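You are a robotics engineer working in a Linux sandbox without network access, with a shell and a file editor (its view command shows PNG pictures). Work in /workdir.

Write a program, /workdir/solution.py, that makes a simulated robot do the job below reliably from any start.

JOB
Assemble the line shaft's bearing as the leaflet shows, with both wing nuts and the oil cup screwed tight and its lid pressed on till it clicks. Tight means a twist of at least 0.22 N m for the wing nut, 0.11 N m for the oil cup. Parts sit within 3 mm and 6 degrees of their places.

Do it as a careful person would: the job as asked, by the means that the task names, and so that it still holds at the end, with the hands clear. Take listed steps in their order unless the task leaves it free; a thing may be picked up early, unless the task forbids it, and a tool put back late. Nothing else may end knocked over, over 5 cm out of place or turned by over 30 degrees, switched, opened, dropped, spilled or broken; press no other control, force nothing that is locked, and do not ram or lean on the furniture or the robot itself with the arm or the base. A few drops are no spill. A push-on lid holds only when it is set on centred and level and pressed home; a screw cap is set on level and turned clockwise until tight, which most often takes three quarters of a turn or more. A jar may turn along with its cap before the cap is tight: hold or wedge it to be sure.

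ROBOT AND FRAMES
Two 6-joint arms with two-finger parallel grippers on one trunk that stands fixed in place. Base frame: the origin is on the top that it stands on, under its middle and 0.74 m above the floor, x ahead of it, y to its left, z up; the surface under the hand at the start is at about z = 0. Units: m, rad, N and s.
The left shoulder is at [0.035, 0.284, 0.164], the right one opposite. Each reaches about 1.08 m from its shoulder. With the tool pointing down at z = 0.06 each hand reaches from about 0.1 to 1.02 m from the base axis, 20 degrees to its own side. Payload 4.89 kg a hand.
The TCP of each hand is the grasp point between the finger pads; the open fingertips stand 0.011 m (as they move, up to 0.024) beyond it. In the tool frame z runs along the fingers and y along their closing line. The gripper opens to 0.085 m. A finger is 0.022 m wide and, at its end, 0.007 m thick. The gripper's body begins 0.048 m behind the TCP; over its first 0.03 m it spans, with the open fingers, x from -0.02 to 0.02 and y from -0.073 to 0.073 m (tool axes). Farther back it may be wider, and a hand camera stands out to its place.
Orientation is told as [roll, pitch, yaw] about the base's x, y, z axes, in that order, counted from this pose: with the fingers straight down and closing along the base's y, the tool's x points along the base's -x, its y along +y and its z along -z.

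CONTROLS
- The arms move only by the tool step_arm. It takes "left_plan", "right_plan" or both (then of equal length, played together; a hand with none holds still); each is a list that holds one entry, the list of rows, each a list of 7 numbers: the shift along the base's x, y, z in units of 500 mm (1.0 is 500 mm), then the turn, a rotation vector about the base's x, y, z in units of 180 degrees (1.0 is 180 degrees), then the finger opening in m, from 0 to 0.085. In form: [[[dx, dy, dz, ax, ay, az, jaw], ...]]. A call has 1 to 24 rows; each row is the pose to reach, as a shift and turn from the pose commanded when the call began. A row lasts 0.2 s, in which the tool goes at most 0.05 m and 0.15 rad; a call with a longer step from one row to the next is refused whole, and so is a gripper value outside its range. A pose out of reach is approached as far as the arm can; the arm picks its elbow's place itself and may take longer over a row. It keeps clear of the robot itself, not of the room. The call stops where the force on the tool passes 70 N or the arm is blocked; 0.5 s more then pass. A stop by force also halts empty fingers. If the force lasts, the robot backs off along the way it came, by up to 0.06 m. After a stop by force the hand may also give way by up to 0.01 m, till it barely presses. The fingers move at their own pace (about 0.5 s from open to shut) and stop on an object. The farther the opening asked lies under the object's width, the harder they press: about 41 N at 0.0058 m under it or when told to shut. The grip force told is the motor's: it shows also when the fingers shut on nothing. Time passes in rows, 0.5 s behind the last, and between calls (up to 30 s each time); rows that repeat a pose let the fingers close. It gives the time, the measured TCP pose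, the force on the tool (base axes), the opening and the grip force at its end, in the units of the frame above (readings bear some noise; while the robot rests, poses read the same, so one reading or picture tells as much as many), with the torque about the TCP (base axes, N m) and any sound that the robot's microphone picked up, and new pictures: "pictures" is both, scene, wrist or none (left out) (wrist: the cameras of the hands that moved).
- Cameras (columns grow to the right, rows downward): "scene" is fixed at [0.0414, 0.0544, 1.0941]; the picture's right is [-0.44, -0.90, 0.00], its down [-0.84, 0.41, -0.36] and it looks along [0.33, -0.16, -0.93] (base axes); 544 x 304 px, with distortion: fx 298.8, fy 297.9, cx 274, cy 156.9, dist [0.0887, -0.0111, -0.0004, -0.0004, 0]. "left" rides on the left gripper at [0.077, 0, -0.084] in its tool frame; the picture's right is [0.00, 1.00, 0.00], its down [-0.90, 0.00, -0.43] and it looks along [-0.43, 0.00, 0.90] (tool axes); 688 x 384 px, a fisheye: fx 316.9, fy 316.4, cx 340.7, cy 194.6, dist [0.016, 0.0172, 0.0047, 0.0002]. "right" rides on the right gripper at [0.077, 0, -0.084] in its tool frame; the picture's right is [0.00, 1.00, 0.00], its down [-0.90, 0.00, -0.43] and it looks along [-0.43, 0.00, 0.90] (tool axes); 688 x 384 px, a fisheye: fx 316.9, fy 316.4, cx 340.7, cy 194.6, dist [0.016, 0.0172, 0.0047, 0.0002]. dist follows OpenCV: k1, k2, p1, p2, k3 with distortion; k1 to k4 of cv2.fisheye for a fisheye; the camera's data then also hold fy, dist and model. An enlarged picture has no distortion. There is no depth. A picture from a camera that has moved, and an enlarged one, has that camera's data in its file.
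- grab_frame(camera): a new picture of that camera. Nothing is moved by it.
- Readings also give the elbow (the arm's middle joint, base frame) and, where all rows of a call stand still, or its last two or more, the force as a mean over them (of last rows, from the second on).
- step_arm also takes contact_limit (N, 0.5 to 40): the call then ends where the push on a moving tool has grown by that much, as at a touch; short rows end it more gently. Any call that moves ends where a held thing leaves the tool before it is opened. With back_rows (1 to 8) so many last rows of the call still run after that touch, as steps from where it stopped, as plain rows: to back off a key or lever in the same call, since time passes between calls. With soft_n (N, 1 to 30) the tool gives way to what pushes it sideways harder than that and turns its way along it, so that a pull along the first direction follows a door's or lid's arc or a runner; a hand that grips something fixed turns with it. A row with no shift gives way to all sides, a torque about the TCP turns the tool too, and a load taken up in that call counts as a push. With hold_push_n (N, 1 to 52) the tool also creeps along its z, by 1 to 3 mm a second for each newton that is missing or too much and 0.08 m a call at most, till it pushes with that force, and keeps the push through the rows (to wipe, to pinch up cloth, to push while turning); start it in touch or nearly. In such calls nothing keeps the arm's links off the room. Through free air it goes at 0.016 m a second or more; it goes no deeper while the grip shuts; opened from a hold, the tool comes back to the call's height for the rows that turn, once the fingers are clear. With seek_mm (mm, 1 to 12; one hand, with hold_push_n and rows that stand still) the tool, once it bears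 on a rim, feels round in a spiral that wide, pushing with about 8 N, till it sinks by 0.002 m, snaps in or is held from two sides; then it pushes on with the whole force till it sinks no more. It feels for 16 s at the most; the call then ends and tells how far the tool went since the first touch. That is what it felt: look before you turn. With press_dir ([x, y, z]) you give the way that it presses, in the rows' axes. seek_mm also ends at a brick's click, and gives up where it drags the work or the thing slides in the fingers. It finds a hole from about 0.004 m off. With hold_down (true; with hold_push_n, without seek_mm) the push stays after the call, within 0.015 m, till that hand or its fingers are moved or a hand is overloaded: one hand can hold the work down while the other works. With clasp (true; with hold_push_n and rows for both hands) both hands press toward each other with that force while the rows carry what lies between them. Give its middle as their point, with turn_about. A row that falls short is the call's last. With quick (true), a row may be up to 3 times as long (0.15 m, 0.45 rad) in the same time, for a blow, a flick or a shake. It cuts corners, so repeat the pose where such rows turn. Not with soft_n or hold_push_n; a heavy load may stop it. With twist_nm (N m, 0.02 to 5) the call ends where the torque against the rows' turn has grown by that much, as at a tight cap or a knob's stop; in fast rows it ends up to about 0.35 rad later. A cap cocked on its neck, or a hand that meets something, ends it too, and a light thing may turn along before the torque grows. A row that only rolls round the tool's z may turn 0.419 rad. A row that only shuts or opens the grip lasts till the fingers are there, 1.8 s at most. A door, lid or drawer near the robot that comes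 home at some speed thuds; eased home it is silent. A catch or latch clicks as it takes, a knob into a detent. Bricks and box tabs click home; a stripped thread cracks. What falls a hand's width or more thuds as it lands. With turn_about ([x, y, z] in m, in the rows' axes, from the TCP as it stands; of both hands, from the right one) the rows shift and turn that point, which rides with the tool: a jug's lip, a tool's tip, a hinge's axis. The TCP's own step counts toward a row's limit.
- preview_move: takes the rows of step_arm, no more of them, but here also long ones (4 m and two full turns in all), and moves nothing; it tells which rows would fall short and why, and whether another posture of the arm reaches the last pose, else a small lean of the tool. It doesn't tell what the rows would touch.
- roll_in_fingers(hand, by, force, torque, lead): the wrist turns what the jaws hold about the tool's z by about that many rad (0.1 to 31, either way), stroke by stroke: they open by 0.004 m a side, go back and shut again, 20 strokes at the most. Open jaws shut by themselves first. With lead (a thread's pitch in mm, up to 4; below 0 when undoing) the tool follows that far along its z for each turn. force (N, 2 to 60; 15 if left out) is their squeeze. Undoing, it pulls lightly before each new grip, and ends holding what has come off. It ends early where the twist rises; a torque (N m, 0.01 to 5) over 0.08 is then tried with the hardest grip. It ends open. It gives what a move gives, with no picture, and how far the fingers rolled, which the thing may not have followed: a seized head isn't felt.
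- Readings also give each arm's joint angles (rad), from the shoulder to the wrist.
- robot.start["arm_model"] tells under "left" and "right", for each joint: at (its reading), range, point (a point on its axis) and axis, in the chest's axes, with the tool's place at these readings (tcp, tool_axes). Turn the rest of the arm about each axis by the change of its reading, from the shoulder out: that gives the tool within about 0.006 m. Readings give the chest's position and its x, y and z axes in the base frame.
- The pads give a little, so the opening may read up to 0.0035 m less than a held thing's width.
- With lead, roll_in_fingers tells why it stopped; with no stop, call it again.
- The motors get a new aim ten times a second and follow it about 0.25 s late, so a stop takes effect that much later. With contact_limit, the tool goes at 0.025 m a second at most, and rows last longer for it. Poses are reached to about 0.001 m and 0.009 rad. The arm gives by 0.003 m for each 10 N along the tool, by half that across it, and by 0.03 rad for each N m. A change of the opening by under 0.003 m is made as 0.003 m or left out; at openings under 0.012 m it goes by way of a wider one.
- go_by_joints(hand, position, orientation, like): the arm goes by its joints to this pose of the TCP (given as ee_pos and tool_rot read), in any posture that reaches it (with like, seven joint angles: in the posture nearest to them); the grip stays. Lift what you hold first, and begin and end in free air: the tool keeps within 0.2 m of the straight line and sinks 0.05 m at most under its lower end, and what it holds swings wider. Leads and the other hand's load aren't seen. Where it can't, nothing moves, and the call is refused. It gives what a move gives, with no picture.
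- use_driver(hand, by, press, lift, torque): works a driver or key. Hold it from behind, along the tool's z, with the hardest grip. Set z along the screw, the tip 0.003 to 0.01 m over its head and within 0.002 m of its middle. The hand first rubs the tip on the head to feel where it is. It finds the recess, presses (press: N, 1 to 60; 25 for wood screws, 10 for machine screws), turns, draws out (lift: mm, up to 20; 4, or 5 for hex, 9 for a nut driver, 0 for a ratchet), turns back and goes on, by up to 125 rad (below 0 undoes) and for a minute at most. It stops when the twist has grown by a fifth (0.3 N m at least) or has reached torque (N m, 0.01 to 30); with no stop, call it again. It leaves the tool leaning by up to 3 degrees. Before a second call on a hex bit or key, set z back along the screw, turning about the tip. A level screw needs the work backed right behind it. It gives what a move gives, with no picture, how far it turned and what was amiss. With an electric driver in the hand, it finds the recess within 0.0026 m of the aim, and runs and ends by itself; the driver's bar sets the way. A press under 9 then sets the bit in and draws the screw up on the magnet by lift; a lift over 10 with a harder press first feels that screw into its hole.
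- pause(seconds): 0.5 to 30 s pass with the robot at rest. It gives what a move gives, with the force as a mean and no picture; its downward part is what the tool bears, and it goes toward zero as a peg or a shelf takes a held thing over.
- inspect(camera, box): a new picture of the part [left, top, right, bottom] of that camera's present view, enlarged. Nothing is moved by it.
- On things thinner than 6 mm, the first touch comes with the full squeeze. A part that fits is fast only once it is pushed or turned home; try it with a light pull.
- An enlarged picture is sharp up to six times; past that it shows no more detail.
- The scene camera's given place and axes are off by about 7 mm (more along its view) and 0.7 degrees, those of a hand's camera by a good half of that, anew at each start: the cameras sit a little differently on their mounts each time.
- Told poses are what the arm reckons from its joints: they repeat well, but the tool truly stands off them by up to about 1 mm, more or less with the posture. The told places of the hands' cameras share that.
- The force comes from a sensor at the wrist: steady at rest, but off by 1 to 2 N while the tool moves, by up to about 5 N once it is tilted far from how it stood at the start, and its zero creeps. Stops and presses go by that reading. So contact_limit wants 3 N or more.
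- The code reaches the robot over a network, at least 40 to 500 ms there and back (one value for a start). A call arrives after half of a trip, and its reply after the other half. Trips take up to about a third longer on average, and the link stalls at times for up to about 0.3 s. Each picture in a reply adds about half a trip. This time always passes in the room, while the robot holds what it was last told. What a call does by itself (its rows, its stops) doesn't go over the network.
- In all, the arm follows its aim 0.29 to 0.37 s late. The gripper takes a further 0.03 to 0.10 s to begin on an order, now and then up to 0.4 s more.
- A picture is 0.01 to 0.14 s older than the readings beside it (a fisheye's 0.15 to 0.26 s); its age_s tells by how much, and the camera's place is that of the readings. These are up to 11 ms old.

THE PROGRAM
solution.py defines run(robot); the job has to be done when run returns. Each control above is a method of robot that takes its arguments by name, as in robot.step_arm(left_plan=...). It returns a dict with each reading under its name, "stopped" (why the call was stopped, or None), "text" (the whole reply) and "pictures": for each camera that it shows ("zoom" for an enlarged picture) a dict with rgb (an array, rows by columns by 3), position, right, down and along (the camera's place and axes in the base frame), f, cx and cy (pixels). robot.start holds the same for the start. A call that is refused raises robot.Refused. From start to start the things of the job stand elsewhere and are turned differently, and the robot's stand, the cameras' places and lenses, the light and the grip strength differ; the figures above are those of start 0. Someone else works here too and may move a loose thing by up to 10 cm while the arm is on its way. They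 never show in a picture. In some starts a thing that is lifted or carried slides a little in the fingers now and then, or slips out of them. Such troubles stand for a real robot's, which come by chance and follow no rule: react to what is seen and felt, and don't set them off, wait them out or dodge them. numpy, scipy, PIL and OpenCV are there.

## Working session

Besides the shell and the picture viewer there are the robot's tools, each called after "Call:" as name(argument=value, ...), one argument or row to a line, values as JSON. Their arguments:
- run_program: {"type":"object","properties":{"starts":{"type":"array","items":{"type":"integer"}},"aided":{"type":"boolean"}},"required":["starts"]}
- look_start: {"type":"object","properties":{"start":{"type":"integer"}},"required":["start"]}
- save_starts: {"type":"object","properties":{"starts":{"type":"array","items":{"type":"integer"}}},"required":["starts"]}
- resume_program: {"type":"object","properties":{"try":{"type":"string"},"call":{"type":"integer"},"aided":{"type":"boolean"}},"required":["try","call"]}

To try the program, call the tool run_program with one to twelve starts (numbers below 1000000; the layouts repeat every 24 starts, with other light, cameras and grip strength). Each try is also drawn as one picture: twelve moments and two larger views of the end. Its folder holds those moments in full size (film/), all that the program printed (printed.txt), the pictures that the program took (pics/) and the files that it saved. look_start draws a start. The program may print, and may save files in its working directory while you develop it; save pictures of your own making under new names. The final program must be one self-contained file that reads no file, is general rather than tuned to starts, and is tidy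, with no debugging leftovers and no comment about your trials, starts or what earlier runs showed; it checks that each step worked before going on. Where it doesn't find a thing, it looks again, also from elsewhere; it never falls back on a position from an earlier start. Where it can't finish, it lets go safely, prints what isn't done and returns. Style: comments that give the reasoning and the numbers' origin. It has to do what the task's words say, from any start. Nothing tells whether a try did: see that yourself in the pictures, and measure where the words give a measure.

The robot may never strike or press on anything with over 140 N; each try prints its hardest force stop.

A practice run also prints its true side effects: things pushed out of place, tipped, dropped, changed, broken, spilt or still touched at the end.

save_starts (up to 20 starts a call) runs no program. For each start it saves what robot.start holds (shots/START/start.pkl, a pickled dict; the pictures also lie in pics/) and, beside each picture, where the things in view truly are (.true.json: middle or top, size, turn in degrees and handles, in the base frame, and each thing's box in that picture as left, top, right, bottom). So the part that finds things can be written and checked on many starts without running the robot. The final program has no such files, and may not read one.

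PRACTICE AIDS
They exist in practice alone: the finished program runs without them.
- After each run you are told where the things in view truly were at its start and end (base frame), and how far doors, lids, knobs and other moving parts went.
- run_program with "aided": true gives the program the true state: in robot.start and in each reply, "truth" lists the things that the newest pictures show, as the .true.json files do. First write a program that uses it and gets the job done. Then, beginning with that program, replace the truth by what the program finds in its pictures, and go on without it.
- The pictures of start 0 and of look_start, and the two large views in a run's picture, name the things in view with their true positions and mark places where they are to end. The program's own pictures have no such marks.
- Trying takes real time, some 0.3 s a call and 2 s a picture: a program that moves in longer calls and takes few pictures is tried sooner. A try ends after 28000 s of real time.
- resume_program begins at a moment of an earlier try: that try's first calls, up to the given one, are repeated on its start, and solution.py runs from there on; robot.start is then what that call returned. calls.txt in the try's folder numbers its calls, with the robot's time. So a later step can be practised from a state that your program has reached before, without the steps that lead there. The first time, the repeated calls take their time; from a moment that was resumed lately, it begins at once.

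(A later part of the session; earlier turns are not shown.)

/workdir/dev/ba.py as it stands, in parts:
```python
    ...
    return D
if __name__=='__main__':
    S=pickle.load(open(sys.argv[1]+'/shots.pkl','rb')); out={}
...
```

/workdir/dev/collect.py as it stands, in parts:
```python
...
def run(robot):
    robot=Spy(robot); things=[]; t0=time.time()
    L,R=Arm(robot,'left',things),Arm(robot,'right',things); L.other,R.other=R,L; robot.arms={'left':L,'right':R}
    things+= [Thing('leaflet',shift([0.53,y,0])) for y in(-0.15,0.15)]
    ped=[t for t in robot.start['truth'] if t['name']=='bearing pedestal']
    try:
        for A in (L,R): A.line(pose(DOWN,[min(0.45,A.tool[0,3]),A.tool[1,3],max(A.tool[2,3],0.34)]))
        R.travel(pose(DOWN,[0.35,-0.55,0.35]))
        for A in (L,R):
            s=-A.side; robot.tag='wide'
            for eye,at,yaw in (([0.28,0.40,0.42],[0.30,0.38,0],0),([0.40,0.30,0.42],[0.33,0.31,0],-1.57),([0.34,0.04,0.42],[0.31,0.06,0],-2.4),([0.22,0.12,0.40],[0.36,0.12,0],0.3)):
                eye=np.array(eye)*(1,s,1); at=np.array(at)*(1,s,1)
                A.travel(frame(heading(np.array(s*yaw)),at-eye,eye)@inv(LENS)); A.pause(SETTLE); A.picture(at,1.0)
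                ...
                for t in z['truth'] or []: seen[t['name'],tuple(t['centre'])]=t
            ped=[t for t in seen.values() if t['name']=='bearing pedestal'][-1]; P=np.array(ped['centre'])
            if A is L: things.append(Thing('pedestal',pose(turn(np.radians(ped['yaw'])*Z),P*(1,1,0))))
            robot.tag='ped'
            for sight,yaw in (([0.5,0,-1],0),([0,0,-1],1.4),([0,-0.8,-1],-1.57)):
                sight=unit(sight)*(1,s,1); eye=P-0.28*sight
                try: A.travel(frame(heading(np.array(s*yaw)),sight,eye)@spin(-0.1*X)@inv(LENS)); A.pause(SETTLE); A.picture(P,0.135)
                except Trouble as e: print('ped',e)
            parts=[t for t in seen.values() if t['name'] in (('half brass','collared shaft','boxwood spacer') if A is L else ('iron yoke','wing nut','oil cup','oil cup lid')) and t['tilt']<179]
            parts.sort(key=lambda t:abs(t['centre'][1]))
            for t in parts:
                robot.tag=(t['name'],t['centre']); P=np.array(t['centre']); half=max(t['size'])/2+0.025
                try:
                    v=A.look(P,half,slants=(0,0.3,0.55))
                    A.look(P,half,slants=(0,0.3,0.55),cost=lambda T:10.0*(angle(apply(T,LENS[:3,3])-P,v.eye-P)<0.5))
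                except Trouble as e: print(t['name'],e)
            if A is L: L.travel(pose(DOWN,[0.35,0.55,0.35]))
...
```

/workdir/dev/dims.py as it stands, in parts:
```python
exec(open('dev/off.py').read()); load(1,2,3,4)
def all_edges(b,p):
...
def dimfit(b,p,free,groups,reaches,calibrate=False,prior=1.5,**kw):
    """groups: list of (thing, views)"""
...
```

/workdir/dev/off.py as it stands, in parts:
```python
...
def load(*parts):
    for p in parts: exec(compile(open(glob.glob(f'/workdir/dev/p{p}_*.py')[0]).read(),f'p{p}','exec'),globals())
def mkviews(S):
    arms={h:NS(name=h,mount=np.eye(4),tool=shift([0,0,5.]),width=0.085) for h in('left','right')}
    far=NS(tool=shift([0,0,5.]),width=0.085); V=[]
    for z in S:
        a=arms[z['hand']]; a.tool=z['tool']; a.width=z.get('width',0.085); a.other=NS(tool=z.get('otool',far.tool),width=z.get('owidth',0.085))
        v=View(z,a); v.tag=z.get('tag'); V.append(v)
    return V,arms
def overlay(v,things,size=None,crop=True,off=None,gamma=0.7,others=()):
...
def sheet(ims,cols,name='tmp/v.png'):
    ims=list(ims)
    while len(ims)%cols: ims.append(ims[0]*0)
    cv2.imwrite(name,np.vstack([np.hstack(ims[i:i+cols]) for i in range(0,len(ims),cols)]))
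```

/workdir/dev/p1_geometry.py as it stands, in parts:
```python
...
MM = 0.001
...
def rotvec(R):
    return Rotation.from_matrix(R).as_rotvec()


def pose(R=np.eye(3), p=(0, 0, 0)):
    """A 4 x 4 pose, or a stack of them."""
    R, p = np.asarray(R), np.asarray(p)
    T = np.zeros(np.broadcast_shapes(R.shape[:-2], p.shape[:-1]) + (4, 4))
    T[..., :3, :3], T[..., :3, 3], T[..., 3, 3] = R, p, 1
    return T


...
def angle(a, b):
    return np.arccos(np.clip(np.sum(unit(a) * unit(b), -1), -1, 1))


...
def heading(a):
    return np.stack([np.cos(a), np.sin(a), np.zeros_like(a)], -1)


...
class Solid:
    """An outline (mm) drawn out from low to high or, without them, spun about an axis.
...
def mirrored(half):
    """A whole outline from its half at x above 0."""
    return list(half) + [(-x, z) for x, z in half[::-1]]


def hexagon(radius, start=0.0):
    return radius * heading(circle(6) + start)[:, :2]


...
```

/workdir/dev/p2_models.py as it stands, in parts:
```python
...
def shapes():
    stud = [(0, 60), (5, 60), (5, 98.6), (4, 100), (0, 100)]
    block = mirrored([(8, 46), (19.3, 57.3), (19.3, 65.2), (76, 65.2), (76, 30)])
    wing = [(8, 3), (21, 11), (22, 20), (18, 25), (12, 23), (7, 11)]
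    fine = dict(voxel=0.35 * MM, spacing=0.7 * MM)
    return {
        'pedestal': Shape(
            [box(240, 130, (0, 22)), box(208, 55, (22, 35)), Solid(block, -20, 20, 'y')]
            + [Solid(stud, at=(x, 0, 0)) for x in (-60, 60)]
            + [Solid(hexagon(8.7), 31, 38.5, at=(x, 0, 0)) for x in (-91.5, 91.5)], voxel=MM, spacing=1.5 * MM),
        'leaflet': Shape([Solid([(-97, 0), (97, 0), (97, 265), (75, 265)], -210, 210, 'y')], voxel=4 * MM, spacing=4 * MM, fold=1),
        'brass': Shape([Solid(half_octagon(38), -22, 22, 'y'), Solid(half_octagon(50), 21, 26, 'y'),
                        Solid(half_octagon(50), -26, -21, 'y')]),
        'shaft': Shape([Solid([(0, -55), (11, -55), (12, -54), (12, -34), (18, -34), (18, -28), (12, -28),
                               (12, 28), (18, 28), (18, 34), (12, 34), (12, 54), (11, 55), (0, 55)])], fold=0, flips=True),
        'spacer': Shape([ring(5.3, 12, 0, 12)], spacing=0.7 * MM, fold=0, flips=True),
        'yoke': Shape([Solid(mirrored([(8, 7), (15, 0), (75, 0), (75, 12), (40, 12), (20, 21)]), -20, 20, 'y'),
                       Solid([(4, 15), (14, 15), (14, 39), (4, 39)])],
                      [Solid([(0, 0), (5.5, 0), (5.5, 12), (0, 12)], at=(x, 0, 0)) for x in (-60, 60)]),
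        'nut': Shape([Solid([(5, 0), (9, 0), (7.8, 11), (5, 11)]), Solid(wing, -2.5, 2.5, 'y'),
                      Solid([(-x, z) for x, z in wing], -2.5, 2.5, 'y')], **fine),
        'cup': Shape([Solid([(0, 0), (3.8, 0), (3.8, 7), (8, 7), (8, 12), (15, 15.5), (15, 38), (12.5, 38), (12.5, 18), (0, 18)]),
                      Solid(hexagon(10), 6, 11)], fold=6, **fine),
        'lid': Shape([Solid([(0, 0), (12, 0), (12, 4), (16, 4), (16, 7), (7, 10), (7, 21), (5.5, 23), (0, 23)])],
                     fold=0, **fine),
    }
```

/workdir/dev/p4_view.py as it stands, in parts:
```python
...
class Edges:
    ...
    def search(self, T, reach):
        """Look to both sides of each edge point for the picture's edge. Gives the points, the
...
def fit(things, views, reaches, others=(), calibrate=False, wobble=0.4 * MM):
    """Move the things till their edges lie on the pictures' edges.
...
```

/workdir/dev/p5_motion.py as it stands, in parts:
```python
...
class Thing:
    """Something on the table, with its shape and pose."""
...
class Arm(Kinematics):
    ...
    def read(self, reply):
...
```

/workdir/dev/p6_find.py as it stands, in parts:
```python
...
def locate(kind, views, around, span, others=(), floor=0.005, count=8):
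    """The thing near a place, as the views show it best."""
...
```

View /workdir/tmp/v.png

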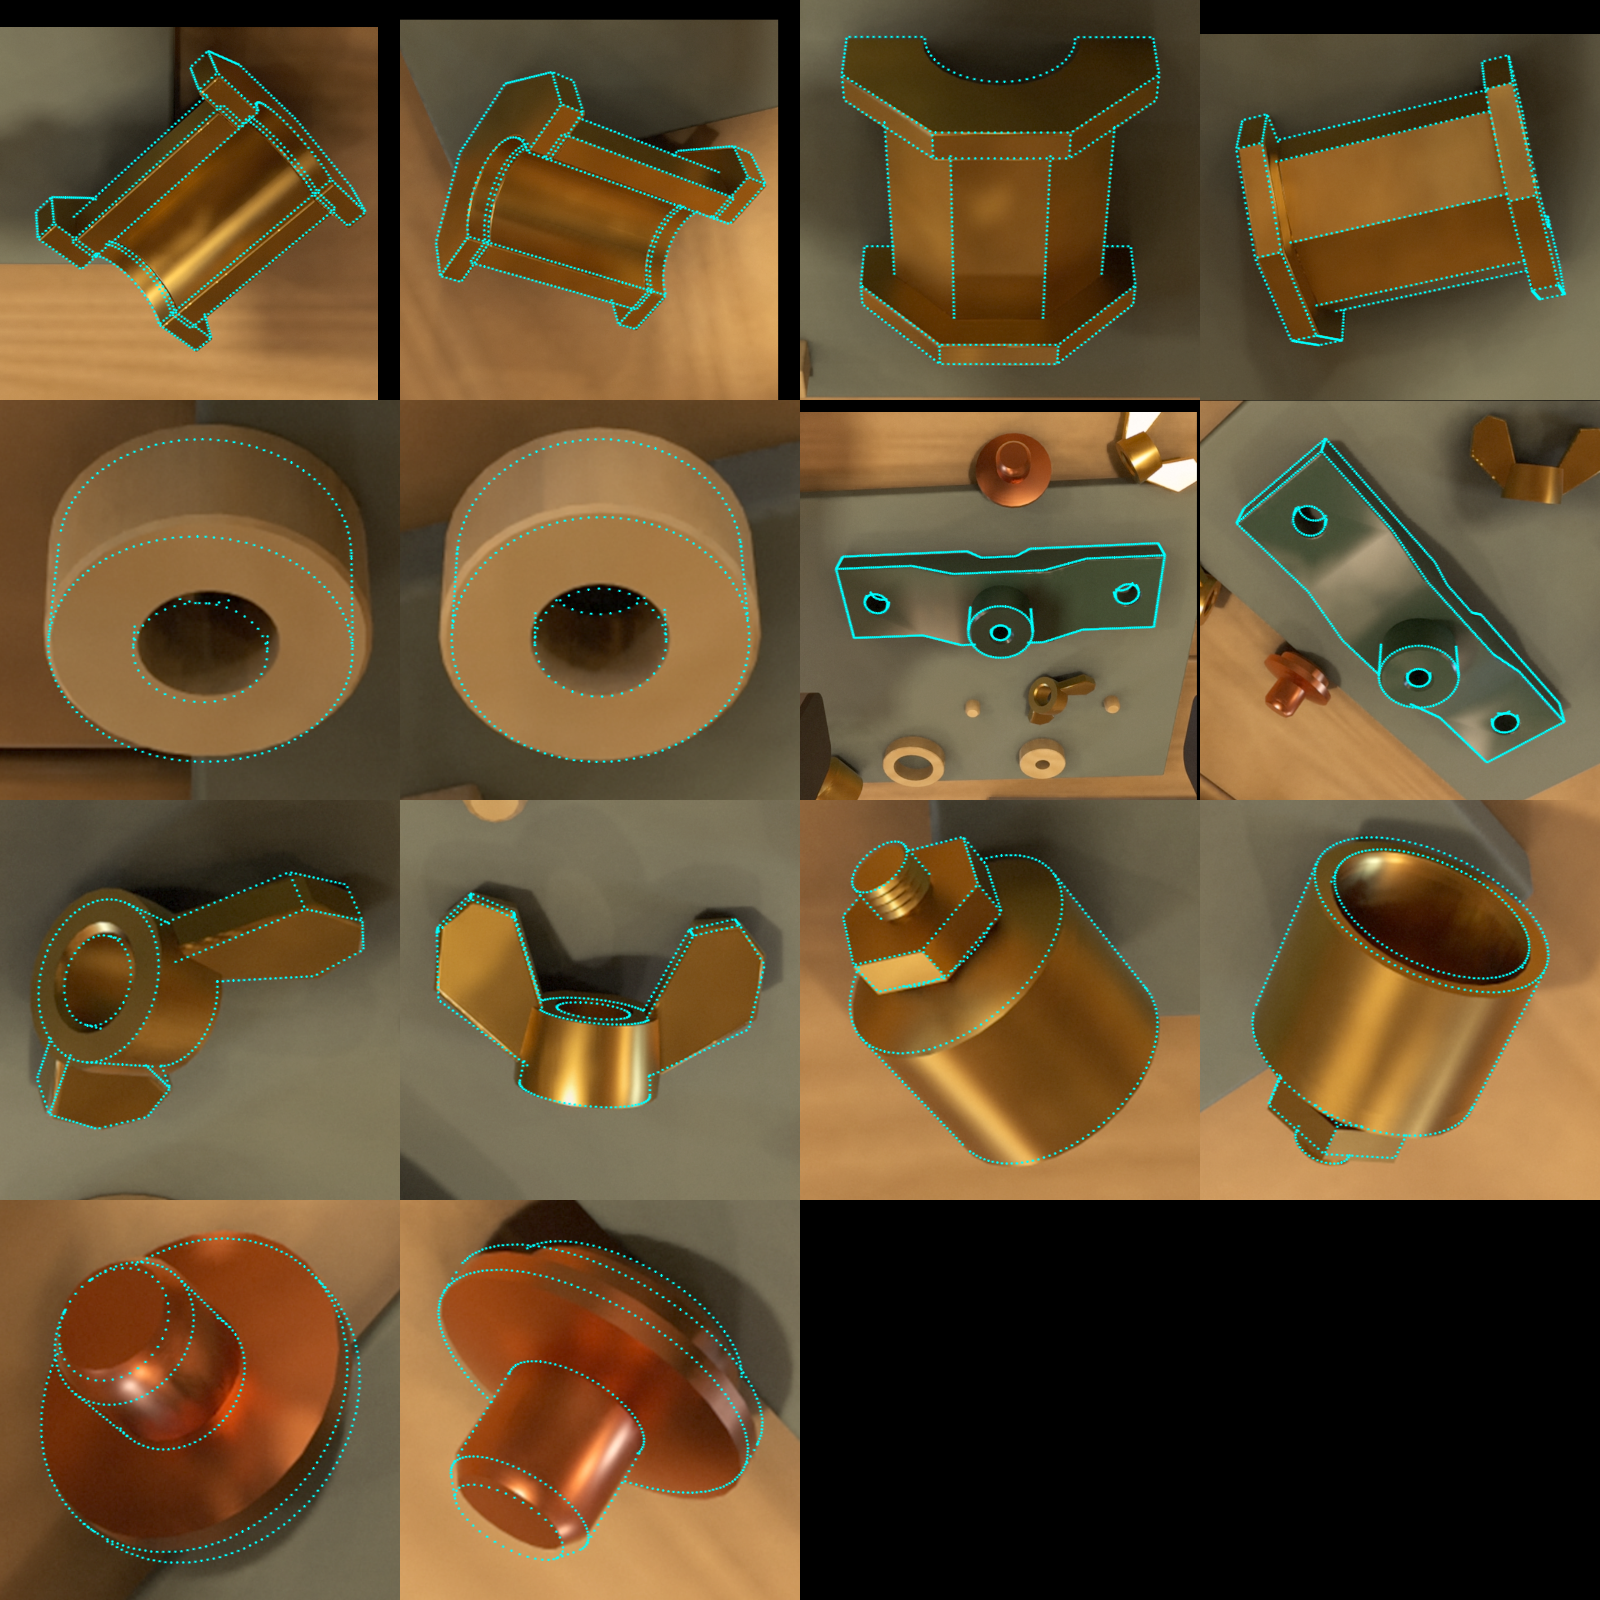

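```bash
cd /workdir && cat > dev/sets.py <<'E'
exec(open('dev/off.py').read()); load(1,2,3,4,5,6)
KIND={'half brass':'brass','collared shaft':'shaft','boxwood spacer':'spacer','iron yoke':'yoke','wing nut':'nut','oil cup':'cup','oil cup lid':'lid'}
RUNS=sorted(glob.glob('runs/009_*/shots.pkl')+glob.glob('runs/010_*/shots.pkl'))
def dataset(f,cal=True):
    S=pickle.load(open(f,'rb')); V,arms=mkviews(S)
    for v,z in zip(V,S): v.truth=z['truth'] or []
    c=f.replace('shots','cal')
    if cal and os.path.exists(c):
        d=pickle.load(open(c,'rb'))
        for h in arms: arms[h].mount=d[h]
    return V,arms
def truth_of(views,name,near=None):
    c=[t for v in views for t in v.truth if t['name']==name]
    if near is not None: c.sort(key=lambda t:np.linalg.norm(np.subtract(t['centre'],near)))
    return c[0] if c else None
E
cat > tmp/a.py <<'E'
exec(open('dev/sets.py').read())
for f in RUNS[int(sys.argv[1])::2]:
    V,arms=dataset(f,False); pv=[v for v in V if v.tag=='ped']; tr=truth_of(pv,'bearing pedestal'); t0=time.time()
    T=search('pedestal',pv[:3],np.array([0.26,0.0]),0.16,floor=0.0)
    ped=Thing('pedestal',T[0],(0.002,0.002,0.5,0.03,0.03,0.0005)); ped.T[2,3]=0
    fit([ped],pv,np.array([12,10,8,6,5,4,3,3,2,2,1.5,1.5,1.2,1.2,1.2])*MM,calibrate=True)
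    print(f[5:-10],round(time.time()-t0,1),np.round(ped.middle-tr['centre'],4),round(ped.match,2),[np.round(np.r_[np.degrees(rotvec(a.mount[:3,:3])),a.mount[:3,3]*1000],1).tolist() for a in arms.values()])
    d={h:a.mount for h,a in arms.items()}; d['ped']=ped.T; d['parts']=[]
    tags=[]
    for v in V:
        if isinstance(v.tag,tuple) and v.tag not in tags: tags.append(v.tag)
    for tag in tags:
        idx=[i for i,v in enumerate(V) if v.tag==tag]; vs=[V[i] for i in idx]; tr=truth_of(vs,tag[0],tag[1])
        if tr is None or np.linalg.norm(np.subtract(tr['centre'],tag[1]))>0.005: print('   moved',tag); continue
        t=locate(KIND[tag[0]],vs,np.array(tag[1])+0.004,0.012,[ped]); e=(t.middle-tr['centre'])*1000; tilt=np.degrees(angle(t.T[:3,2],Z))
        if t.kind=='spacer': tilt=min(tilt,180-tilt)
        bad=np.linalg.norm(e)>2.5 or (t.kind!='shaft' and abs(tilt-tr['tilt'])>5)
        if bad: print('   BAD',t.kind,np.round(e,1),round(tilt),tr['tilt'],round(t.match,2),len(vs))
        d['parts'].append((t.kind,idx,t.T,bad,t.match,tr))
    pickle.dump(d,open(f.replace('shots','cal'),'wb'))
E
(OMP_NUM_THREADS=1 python tmp/a.py 0 > tmp/o0 2>&1 & OMP_NUM_THREADS=1 python tmp/a.py 1 > tmp/o1 2>&1; wait); cat tmp/o0 tmp/o1
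```

```text
009_start108 2.0 [-0.0007 -0.0006  0.0011] 0.71 [[0.1, 0.2, -0.0, 4.7, -3.4, -5.0], [0.4, 0.2, 0.3, 0.1, 3.0, 0.2]]
   BAD spacer [0.4 0.2 6.1] 19 0 0.6 2
   BAD spacer [ 0.9 -1.3  2.7] 9 0 0.51 2
   BAD lid [-0.1  0.8  2.5] 11 11 0.82 2
010_start101 0.8 [-0.0001 -0.0004  0.0011] 0.74 [[0.5, -0.1, 0.0, -3.5, 1.3, 2.6], [0.4, 0.1, 0.5, -2.0, 2.2, 1.2]]
   BAD spacer [ 0.  -1.   5.3] 20 0 0.57 2
   BAD spacer [ 0.5 -3.4  3.7] 2 0 0.48 2
   BAD nut [-0.2  0.7  2.5] 116 113 0.6 2
010_start106 0.7 [ 0.     -0.0002  0.0002] 0.73 [[-0.1, 0.1, -0.7, -2.5, 0.7, 4.2], [0.2, -0.0, 0.0, -2.0, -1.3, -4.8]]
   BAD spacer [0.7 0.2 2.5] 11 0 0.5 2
   BAD spacer [1.5 0.3 3.6] 2 0 0.54 2
   BAD nut [ 0.1 -1.   2.4] 155 154 0.54 2
   BAD yoke [ 0.2 -1.2 -2.3] 0 0 0.75 2
010_start110 0.7 [ 0.0007  0.0009 -0.    ] 0.73 [[0.2, -0.1, 0.2, 2.6, 1.4, -1.4], [-0.1, -0.1, -0.3, 2.9, -4.5, 9.8]]
   BAD spacer [-0.5 -1.1  3.6] 2 0 0.54 2
   BAD spacer [ 0.6 -0.9  3.2] 32 33 0.69 2
   BAD yoke [ 1.8 -0.7 -2.3] 1 0 0.7 2
010_start117 0.8 [ 0.0007 -0.0003  0.0002] 0.71 [[0.2, 0.1, 0.3, 1.3, 4.0, 4.6], [0.1, -0.1, -0.6, 4.1, 3.6, 0.5]]
   BAD spacer [2.3 0.2 6.1] 15 0 0.58 2
   BAD spacer [ 1.  -1.6  4.7] 42 43 0.62 2
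   BAD yoke [ 0.3 -0.8 -2.4] 6 6 0.68 2
   BAD nut [-1.1 -0.5  2.4] 135 132 0.53 2
010_start97 0.8 [ 0.0006  0.0008 -0.0005] 0.71 [[0.6, -0.4, -0.2, 2.0, 0.9, -3.6], [0.1, 0.1, 0.1, -1.4, -3.6, 6.4]]
   BAD spacer [0.9 2.7 4.4] 36 37 0.63 2
   BAD shaft [0.6 2.2 1.7] 91 3 0.56 2
   BAD spacer [-0.   1.1  6.3] 18 0 0.6 2
   BAD yoke [-0.2 -1.2 -2.4] 0 0 0.69 2
009_start109 1.7 [ 0.0007 -0.0008  0.0005] 0.71 [[0.2, -0.1, 0.4, -0.1, 4.1, -1.7], [-0.0, 0.1, 0.1, -3.7, -2.3, -4.6]]
   BAD spacer [ 2.2 -1.8  3.4] 30 32 0.6 2
   BAD spacer [ 0.9 -1.   6.9] 17 0 0.59 2
   BAD yoke [ 0.6 -1.7 -2.1] 1 0 0.69 2
010_start103 0.6 [-0.0011  0.0001  0.0002] 0.72 [[0.1, -0.0, 0.1, 0.4, -0.7, -4.6], [-0.0, -0.2, 0.3, -1.4, 1.7, 3.9]]
   BAD spacer [0.3 0.5 6. ] 16 0 0.59 2
   BAD spacer [ 1.2 -1.4  4. ] 3 0 0.51 2
   BAD yoke [-1.2 -0.4 -3.3] 6 6 0.75 2
010_start107 0.6 [ 0.0005 -0.0005  0.0003] 0.7 [[-0.0, 0.3, -0.0, 3.1, 4.9, -3.0], [-0.4, -0.0, -0.7, 2.1, 2.0, 6.7]]
   BAD spacer [-0.2 -0.4  4.1] 15 0 0.54 2
   BAD shaft [ 0.3 -0.9  3. ] 90 2 0.5 2
   BAD spacer [ 1.1 -1.   2.7] 6 0 0.53 2
010_start113 0.7 [-0.     -0.0005  0.0005] 0.73 [[0.1, 0.3, -0.1, 1.8, 1.3, 7.2], [-0.3, 0.1, -0.1, 0.3, -1.8, -3.3]]
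   BAD spacer [ 0.  -2.2  2. ] 89 90 0.71 2
   BAD spacer [ 0.4 -2.1  7. ] 19 0 0.59 2
   BAD lid [-0.2 -1.   2.4] 1 0 0.81 2
   BAD yoke [-0.3 -0.8 -2.6] 6 6 0.7 2
010_start118 0.5 [ 0.0005 -0.0006  0.0005] 0.73 [[-0.3, 0.2, 0.0, -2.5, 0.0, -3.9], [0.2, -0.1, 0.0, -0.8, 5.5, -2.8]]
   BAD spacer [ 1.2 -0.2  2.3] 13 0 0.54 2
   BAD spacer [ 1.  -0.8  5.3] 38 0 0.52 2
   BAD lid [ 0.  -1.2  2.4] 1 0 0.78 2
   BAD nut [ 0.8 -0.1  2.6] 116 112 0.59 2
010_start99 0.6 [-0.0002  0.0007  0.0002] 0.7 [[0.3, 0.2, 0.1, -0.0, 5.6, -4.2], [0.3, 0.3, 0.4, 0.8, -4.8, 3.3]]
   BAD spacer [-1.2  0.3  1.6] 10 0 0.46 2
   BAD spacer [-2.3  1.4  0.5] 17 0 0.57 2
   BAD yoke [ 0.8 -0.4 -3.2] 6 6 0.66 2
```

```bash
cd /workdir && cat > dev/dims2.py <<'E'
exec(open('dev/dims.py').read()); exec(open('dev/sets.py').read())
def groups_of(kinds,maxn=14):
    G={k:[] for k in kinds}
    S=pickle.load(open('runs/007_start8/shots.pkl','rb')); V,arms=mkviews(S)
    for h,m in pickle.load(open('tmp/cal2.pkl','rb')).items(): arms[h].mount=m
    for tag,T in pickle.load(open('tmp/poses8.pkl','rb')).items():
        k=tag.rstrip('2')
        if k in G: G[k].append((Thing(k,T),[v for v in V if v.tag==tag],None))
    for f in RUNS:
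        V,arms=dataset(f)
        for kind,idx,T,bad,m,tr in pickle.load(open(f.replace('shots','cal'),'rb'))['parts']:
            if kind in G and len(G[kind])<maxn:
                t=Thing(kind,T)
                if kind=='spacer':
                    if tr['tilt']==0: t.T=pose(p=np.array(tr['centre'])-(0,0,0.006))
                    else: t.T[:3,3]+=tr['centre']-t.middle
                G[kind].append((t,[V[i] for i in idx],tr))
    return G
def report(G):
    e=np.array([(t.middle-tr['centre'])*1000 for t,_,tr in G if tr]); print('err mean',e.mean(0).round(2),'sd',e.std(0).round(2))
def spacer(p): return [Solid([(p.ri,0),(p.ro-p.c,0),(p.ro,p.c),(p.ro,p.h-p.c),(p.ro-p.c,p.h),(p.ri,p.h)])],[]
def lid(p): return [Solid([(0,0),(p.r0,0),(p.r1,p.z1),(p.r1,p.z2),(p.r2,p.z2),(p.r2,p.z3),(p.r3,p.z4),(p.r4,p.z5),(p.r5,p.z6),(0,p.z6)])],[]
def shaft(p):
    h=[(p.r,p.a),(p.R,p.a),(p.R,p.b),(p.r,p.b),(p.r,p.l-p.c),(p.r-p.c,p.l),(0,p.l)]
    return [Solid(h+[(r,-z) for r,z in h[::-1]])],[]
def brass(p):
    def ho(a,h,s,b,top,r):
        bore=r*heading(np.linspace(0,-np.pi,17))[:,:2]+(0,top)
        return [(-a,top),(-a,-s),(-b,-h),(b,-h),(a,-s),(a,top)]+bore.tolist()
    return [Solid(ho(p.a,p.h,p.s,p.b,p.t,p.r),-p.y,p.y,'y'),Solid(ho(p.A,p.H,p.S,p.B,0,p.r),p.y,p.Y,'y'),Solid(ho(p.A,p.H,p.S,p.B,0,p.r),-p.Y,-p.y,'y')],[]
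def nut(p):
    wing=[(p.x0,p.z0),(p.x1,p.z1),(p.x2,p.z2),(p.x3,p.z3),(p.x4,p.z4),(p.x5,p.z5)]
    return [Solid([(p.ri,p.c),(p.rc,0),(p.r0,0),(p.r1,p.h),(p.ri,p.h)]),Solid(wing,-p.w,p.w,'y'),Solid([(-x,z) for x,z in wing],-p.w,p.w,'y')],[]
def cup(p): return [Solid([(0,p.z0),(p.rs,p.z0),(p.rs,7),(p.rn,7),(p.rn,p.z3),(p.r,p.z4),(p.r,38),(p.ri,38),(p.ri,18),(0,18)]),Solid(hexagon(p.hr),p.z1,p.z2)],[]
def yoke(p): return [Solid(mirrored([(p.x0,p.z0),(p.x1,0),(p.l,0),(p.l,p.z2),(p.x3,p.z2),(p.x4,p.z4)]),-p.w,p.w,'y'),Solid([(p.ri,15),(p.r,15),(p.r,p.h),(p.ri,p.h)])],[Solid([(0,0),(p.hr,0),(p.hr,p.z2),(0,p.z2)],at=(x,0,0)) for x in(-p.hx,p.hx)]
INIT=dict(spacer=dict(ri=5.5,ro=12.8,c=0.6,h=12),
 lid=dict(r0=12,r1=12.5,z1=1,z2=4,r2=16,z3=6,r3=7,z4=9,r4=7,z5=19,r5=5,z6=23),
 shaft=dict(r=12,R=18,a=28,b=34,l=55,c=1),
 brass=dict(a=19,h=19,s=7.9,b=7.9,t=-0.3,r=12.3,y=21,A=25,H=25,S=10.4,B=10.4,Y=26),
 nut=dict(x0=8,z0=3,x1=21,z1=11,x2=22,z2=20,x3=18,z3=25,x4=12,z4=23,x5=7,z5=11,ri=5,c=1,rc=6,r0=9.5,r1=8,h=11,w=2.5),
 cup=dict(z0=0,rs=3.8,rn=8,z3=12,r=15,z4=15.5,ri=12.5,hr=10,z1=6,z2=11),
 yoke=dict(x0=8,z0=7,x1=15,l=75,z2=12,x3=40,x4=20,z4=21,w=20,ri=4,r=14,h=39,hr=5.5,hx=60))
if __name__=='__main__':
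  for k in sys.argv[1:]:
    G=groups_of([k])[k]; p=INIT[k]; kw=dict(voxel=0.35*MM,spacing=0.7*MM) if k in('nut','cup','lid','spacer') else {}
    print(k); p=dimfit(globals()[k],p,list(p),[g[:2] for g in G],np.array([2.5,2,1.5,1.2,1,0.8,0.7])*MM,prior=2.5,**kw); report(G)
    pickle.dump(p,open(f'tmp/dim_{k}.pkl','wb'))
    sheet([overlay(v,[t],400,off=o) for t,vs,_ in G[:9] for v,o in list(zip(vs,t.off))[-2:]][:16],4,f'tmp/d_{k}.png')
E
export OMP_NUM_THREADS=1; (python dev/dims2.py spacer lid shaft brass > tmp/o0 2>&1 & python dev/dims2.py nut cup yoke > tmp/o1 2>&1; wait); cat tmp/o0 tmp/o1
```

```text
spacer
ri=5.54 ro=13.07 c=0.01 h=11.05 | match [np.float64(0.88), np.float64(0.88), np.float64(0.85), np.float64(0.83), np.float64(0.88), np.float64(0.9), np.float64(0.89), np.float64(0.89), np.float64(0.91), np.float64(0.9), np.float64(0.89), np.float64(0.85), np.float64(0.81), np.float64(0.85)]
err mean [ 0.11 -0.4   0.47] sd [0.57 0.82 0.69]
lid
r0=10.58? r1=14.12 z1=3.16? z2=6.33? r2=16.17 z3=6.50? r3=7.07 z4=10.86? r4=6.97 z5=18.82? r5=5.78 z6=22.09? | match [np.float64(0.72), np.float64(0.82), np.float64(0.83), np.float64(0.82), np.float64(0.87), np.float64(0.87), np.float64(0.81), np.float64(0.83), np.float64(0.8), np.float64(0.85), np.float64(0.76), np.float64(0.74), np.float64(0.77)]
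err mean [-0.12 -0.48  0.73] sd [0.49 0.66 0.64]
shaft
r=12.53 R=17.73 a=28.96 b=34.72 l=55.10 c=1.05 | match [np.float64(0.63), np.float64(0.59), np.float64(0.65), np.float64(0.69), np.float64(0.7), np.float64(0.6), np.float64(0.65), np.float64(0.69), np.float64(0.66), np.float64(0.6), np.float64(0.63), np.float64(0.63)]
err mean [ 0.11 -0.12  0.37] sd [0.64 1.08 0.77]
brass
a=18.97 h=19.01 s=7.87 b=7.91 t=-0.02 r=12.77 y=20.78 A=24.86 H=24.82 S=10.23 B=10.30 Y=25.87 | match [np.float64(0.82), np.float64(0.84), np.float64(0.78), np.float64(0.82), np.float64(0.82), np.float64(0.79), np.float64(0.82), np.float64(0.8), np.float64(0.79), np.float64(0.82), np.float64(0.8), np.float64(0.79), np.float64(0.85), np.float64(0.78)]
err mean [ 0.37 -0.03 -0.04] sd [0.63 1.   0.59]
nut
x0=8.68? z0=2.10? x1=21.92 z1=12.17 x2=21.78 z2=21.06 x3=17.95 z3=24.80 x4=12.27 z4=23.95 x5=6.95? z5=11.02? ri=5.33 c=0.92 rc=6.15 r0=10.00 r1=8.83 h=11.09 w=2.07 | match [np.float64(0.83), np.float64(0.84), np.float64(0.85), np.float64(0.8), np.float64(0.81), np.float64(0.85), np.float64(0.84), np.float64(0.83), np.float64(0.81), np.float64(0.85), np.float64(0.85), np.float64(0.8), np.float64(0.84), np.float64(0.81)]
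err mean [0.23 0.01 0.46] sd [0.67 0.46 0.58]
cup
z0=0.02 rs=3.48 rn=8.01 z3=11.65 r=14.87 z4=15.90 ri=12.65 hr=10.00 z1=5.90 z2=11.08 | match [np.float64(0.79), np.float64(0.85), np.float64(0.81), np.float64(0.86), np.float64(0.81), np.float64(0.88), np.float64(0.8), np.float64(0.84), np.float64(0.79), np.float64(0.74), np.float64(0.82), np.float64(0.81), np.float64(0.79)]
err mean [ 0.12 -0.22  0.7 ] sd [0.54 0.58 0.67]
yoke
x0=8.55? z0=7.08 x1=16.07? l=74.75 z2=11.59 x3=39.96 x4=22.08 z4=20.47 w=19.62 ri=4.12 r=14.03 h=38.10 hr=5.73 hx=60.21 | match [np.float64(0.72), np.float64(0.76), np.float64(0.76), np.float64(0.74), np.float64(0.8), np.float64(0.77), np.float64(0.64), np.float64(0.76), np.float64(0.76), np.float64(0.7), np.float64(0.79), np.float64(0.71), np.float64(0.73)]
err mean [ 0.26 -0.51 -1.03] sd [0.56 0.48 0.53]
```

```bash
cd /workdir && python -c "
import cv2,numpy as np
a=[cv2.imread(f'tmp/d_{k}.png') for k in ('spacer','lid','shaft','yoke')]
cv2.imwrite('tmp/v.png',np.vstack([a[0][:400],a[1][:1200]]))
cv2.imwrite('tmp/w.png',np.vstack([a[2][:800],a[3][:800]]))
"; ls pics start0 start0/pics; ls runs
```

```text
pics:

start0:
pics

start0/pics:
000_left.json
000_left.png
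000_right.json
000_right.png
000_scene.json
000_scene.png
002_start1
004_start0
005_start0
006_start0
007_start8
008_start2
009_start108
009_start109
010_start101
010_start103
010_start106
010_start107
010_start110
010_start113
010_start117
010_start118
010_start97
010_start99
```

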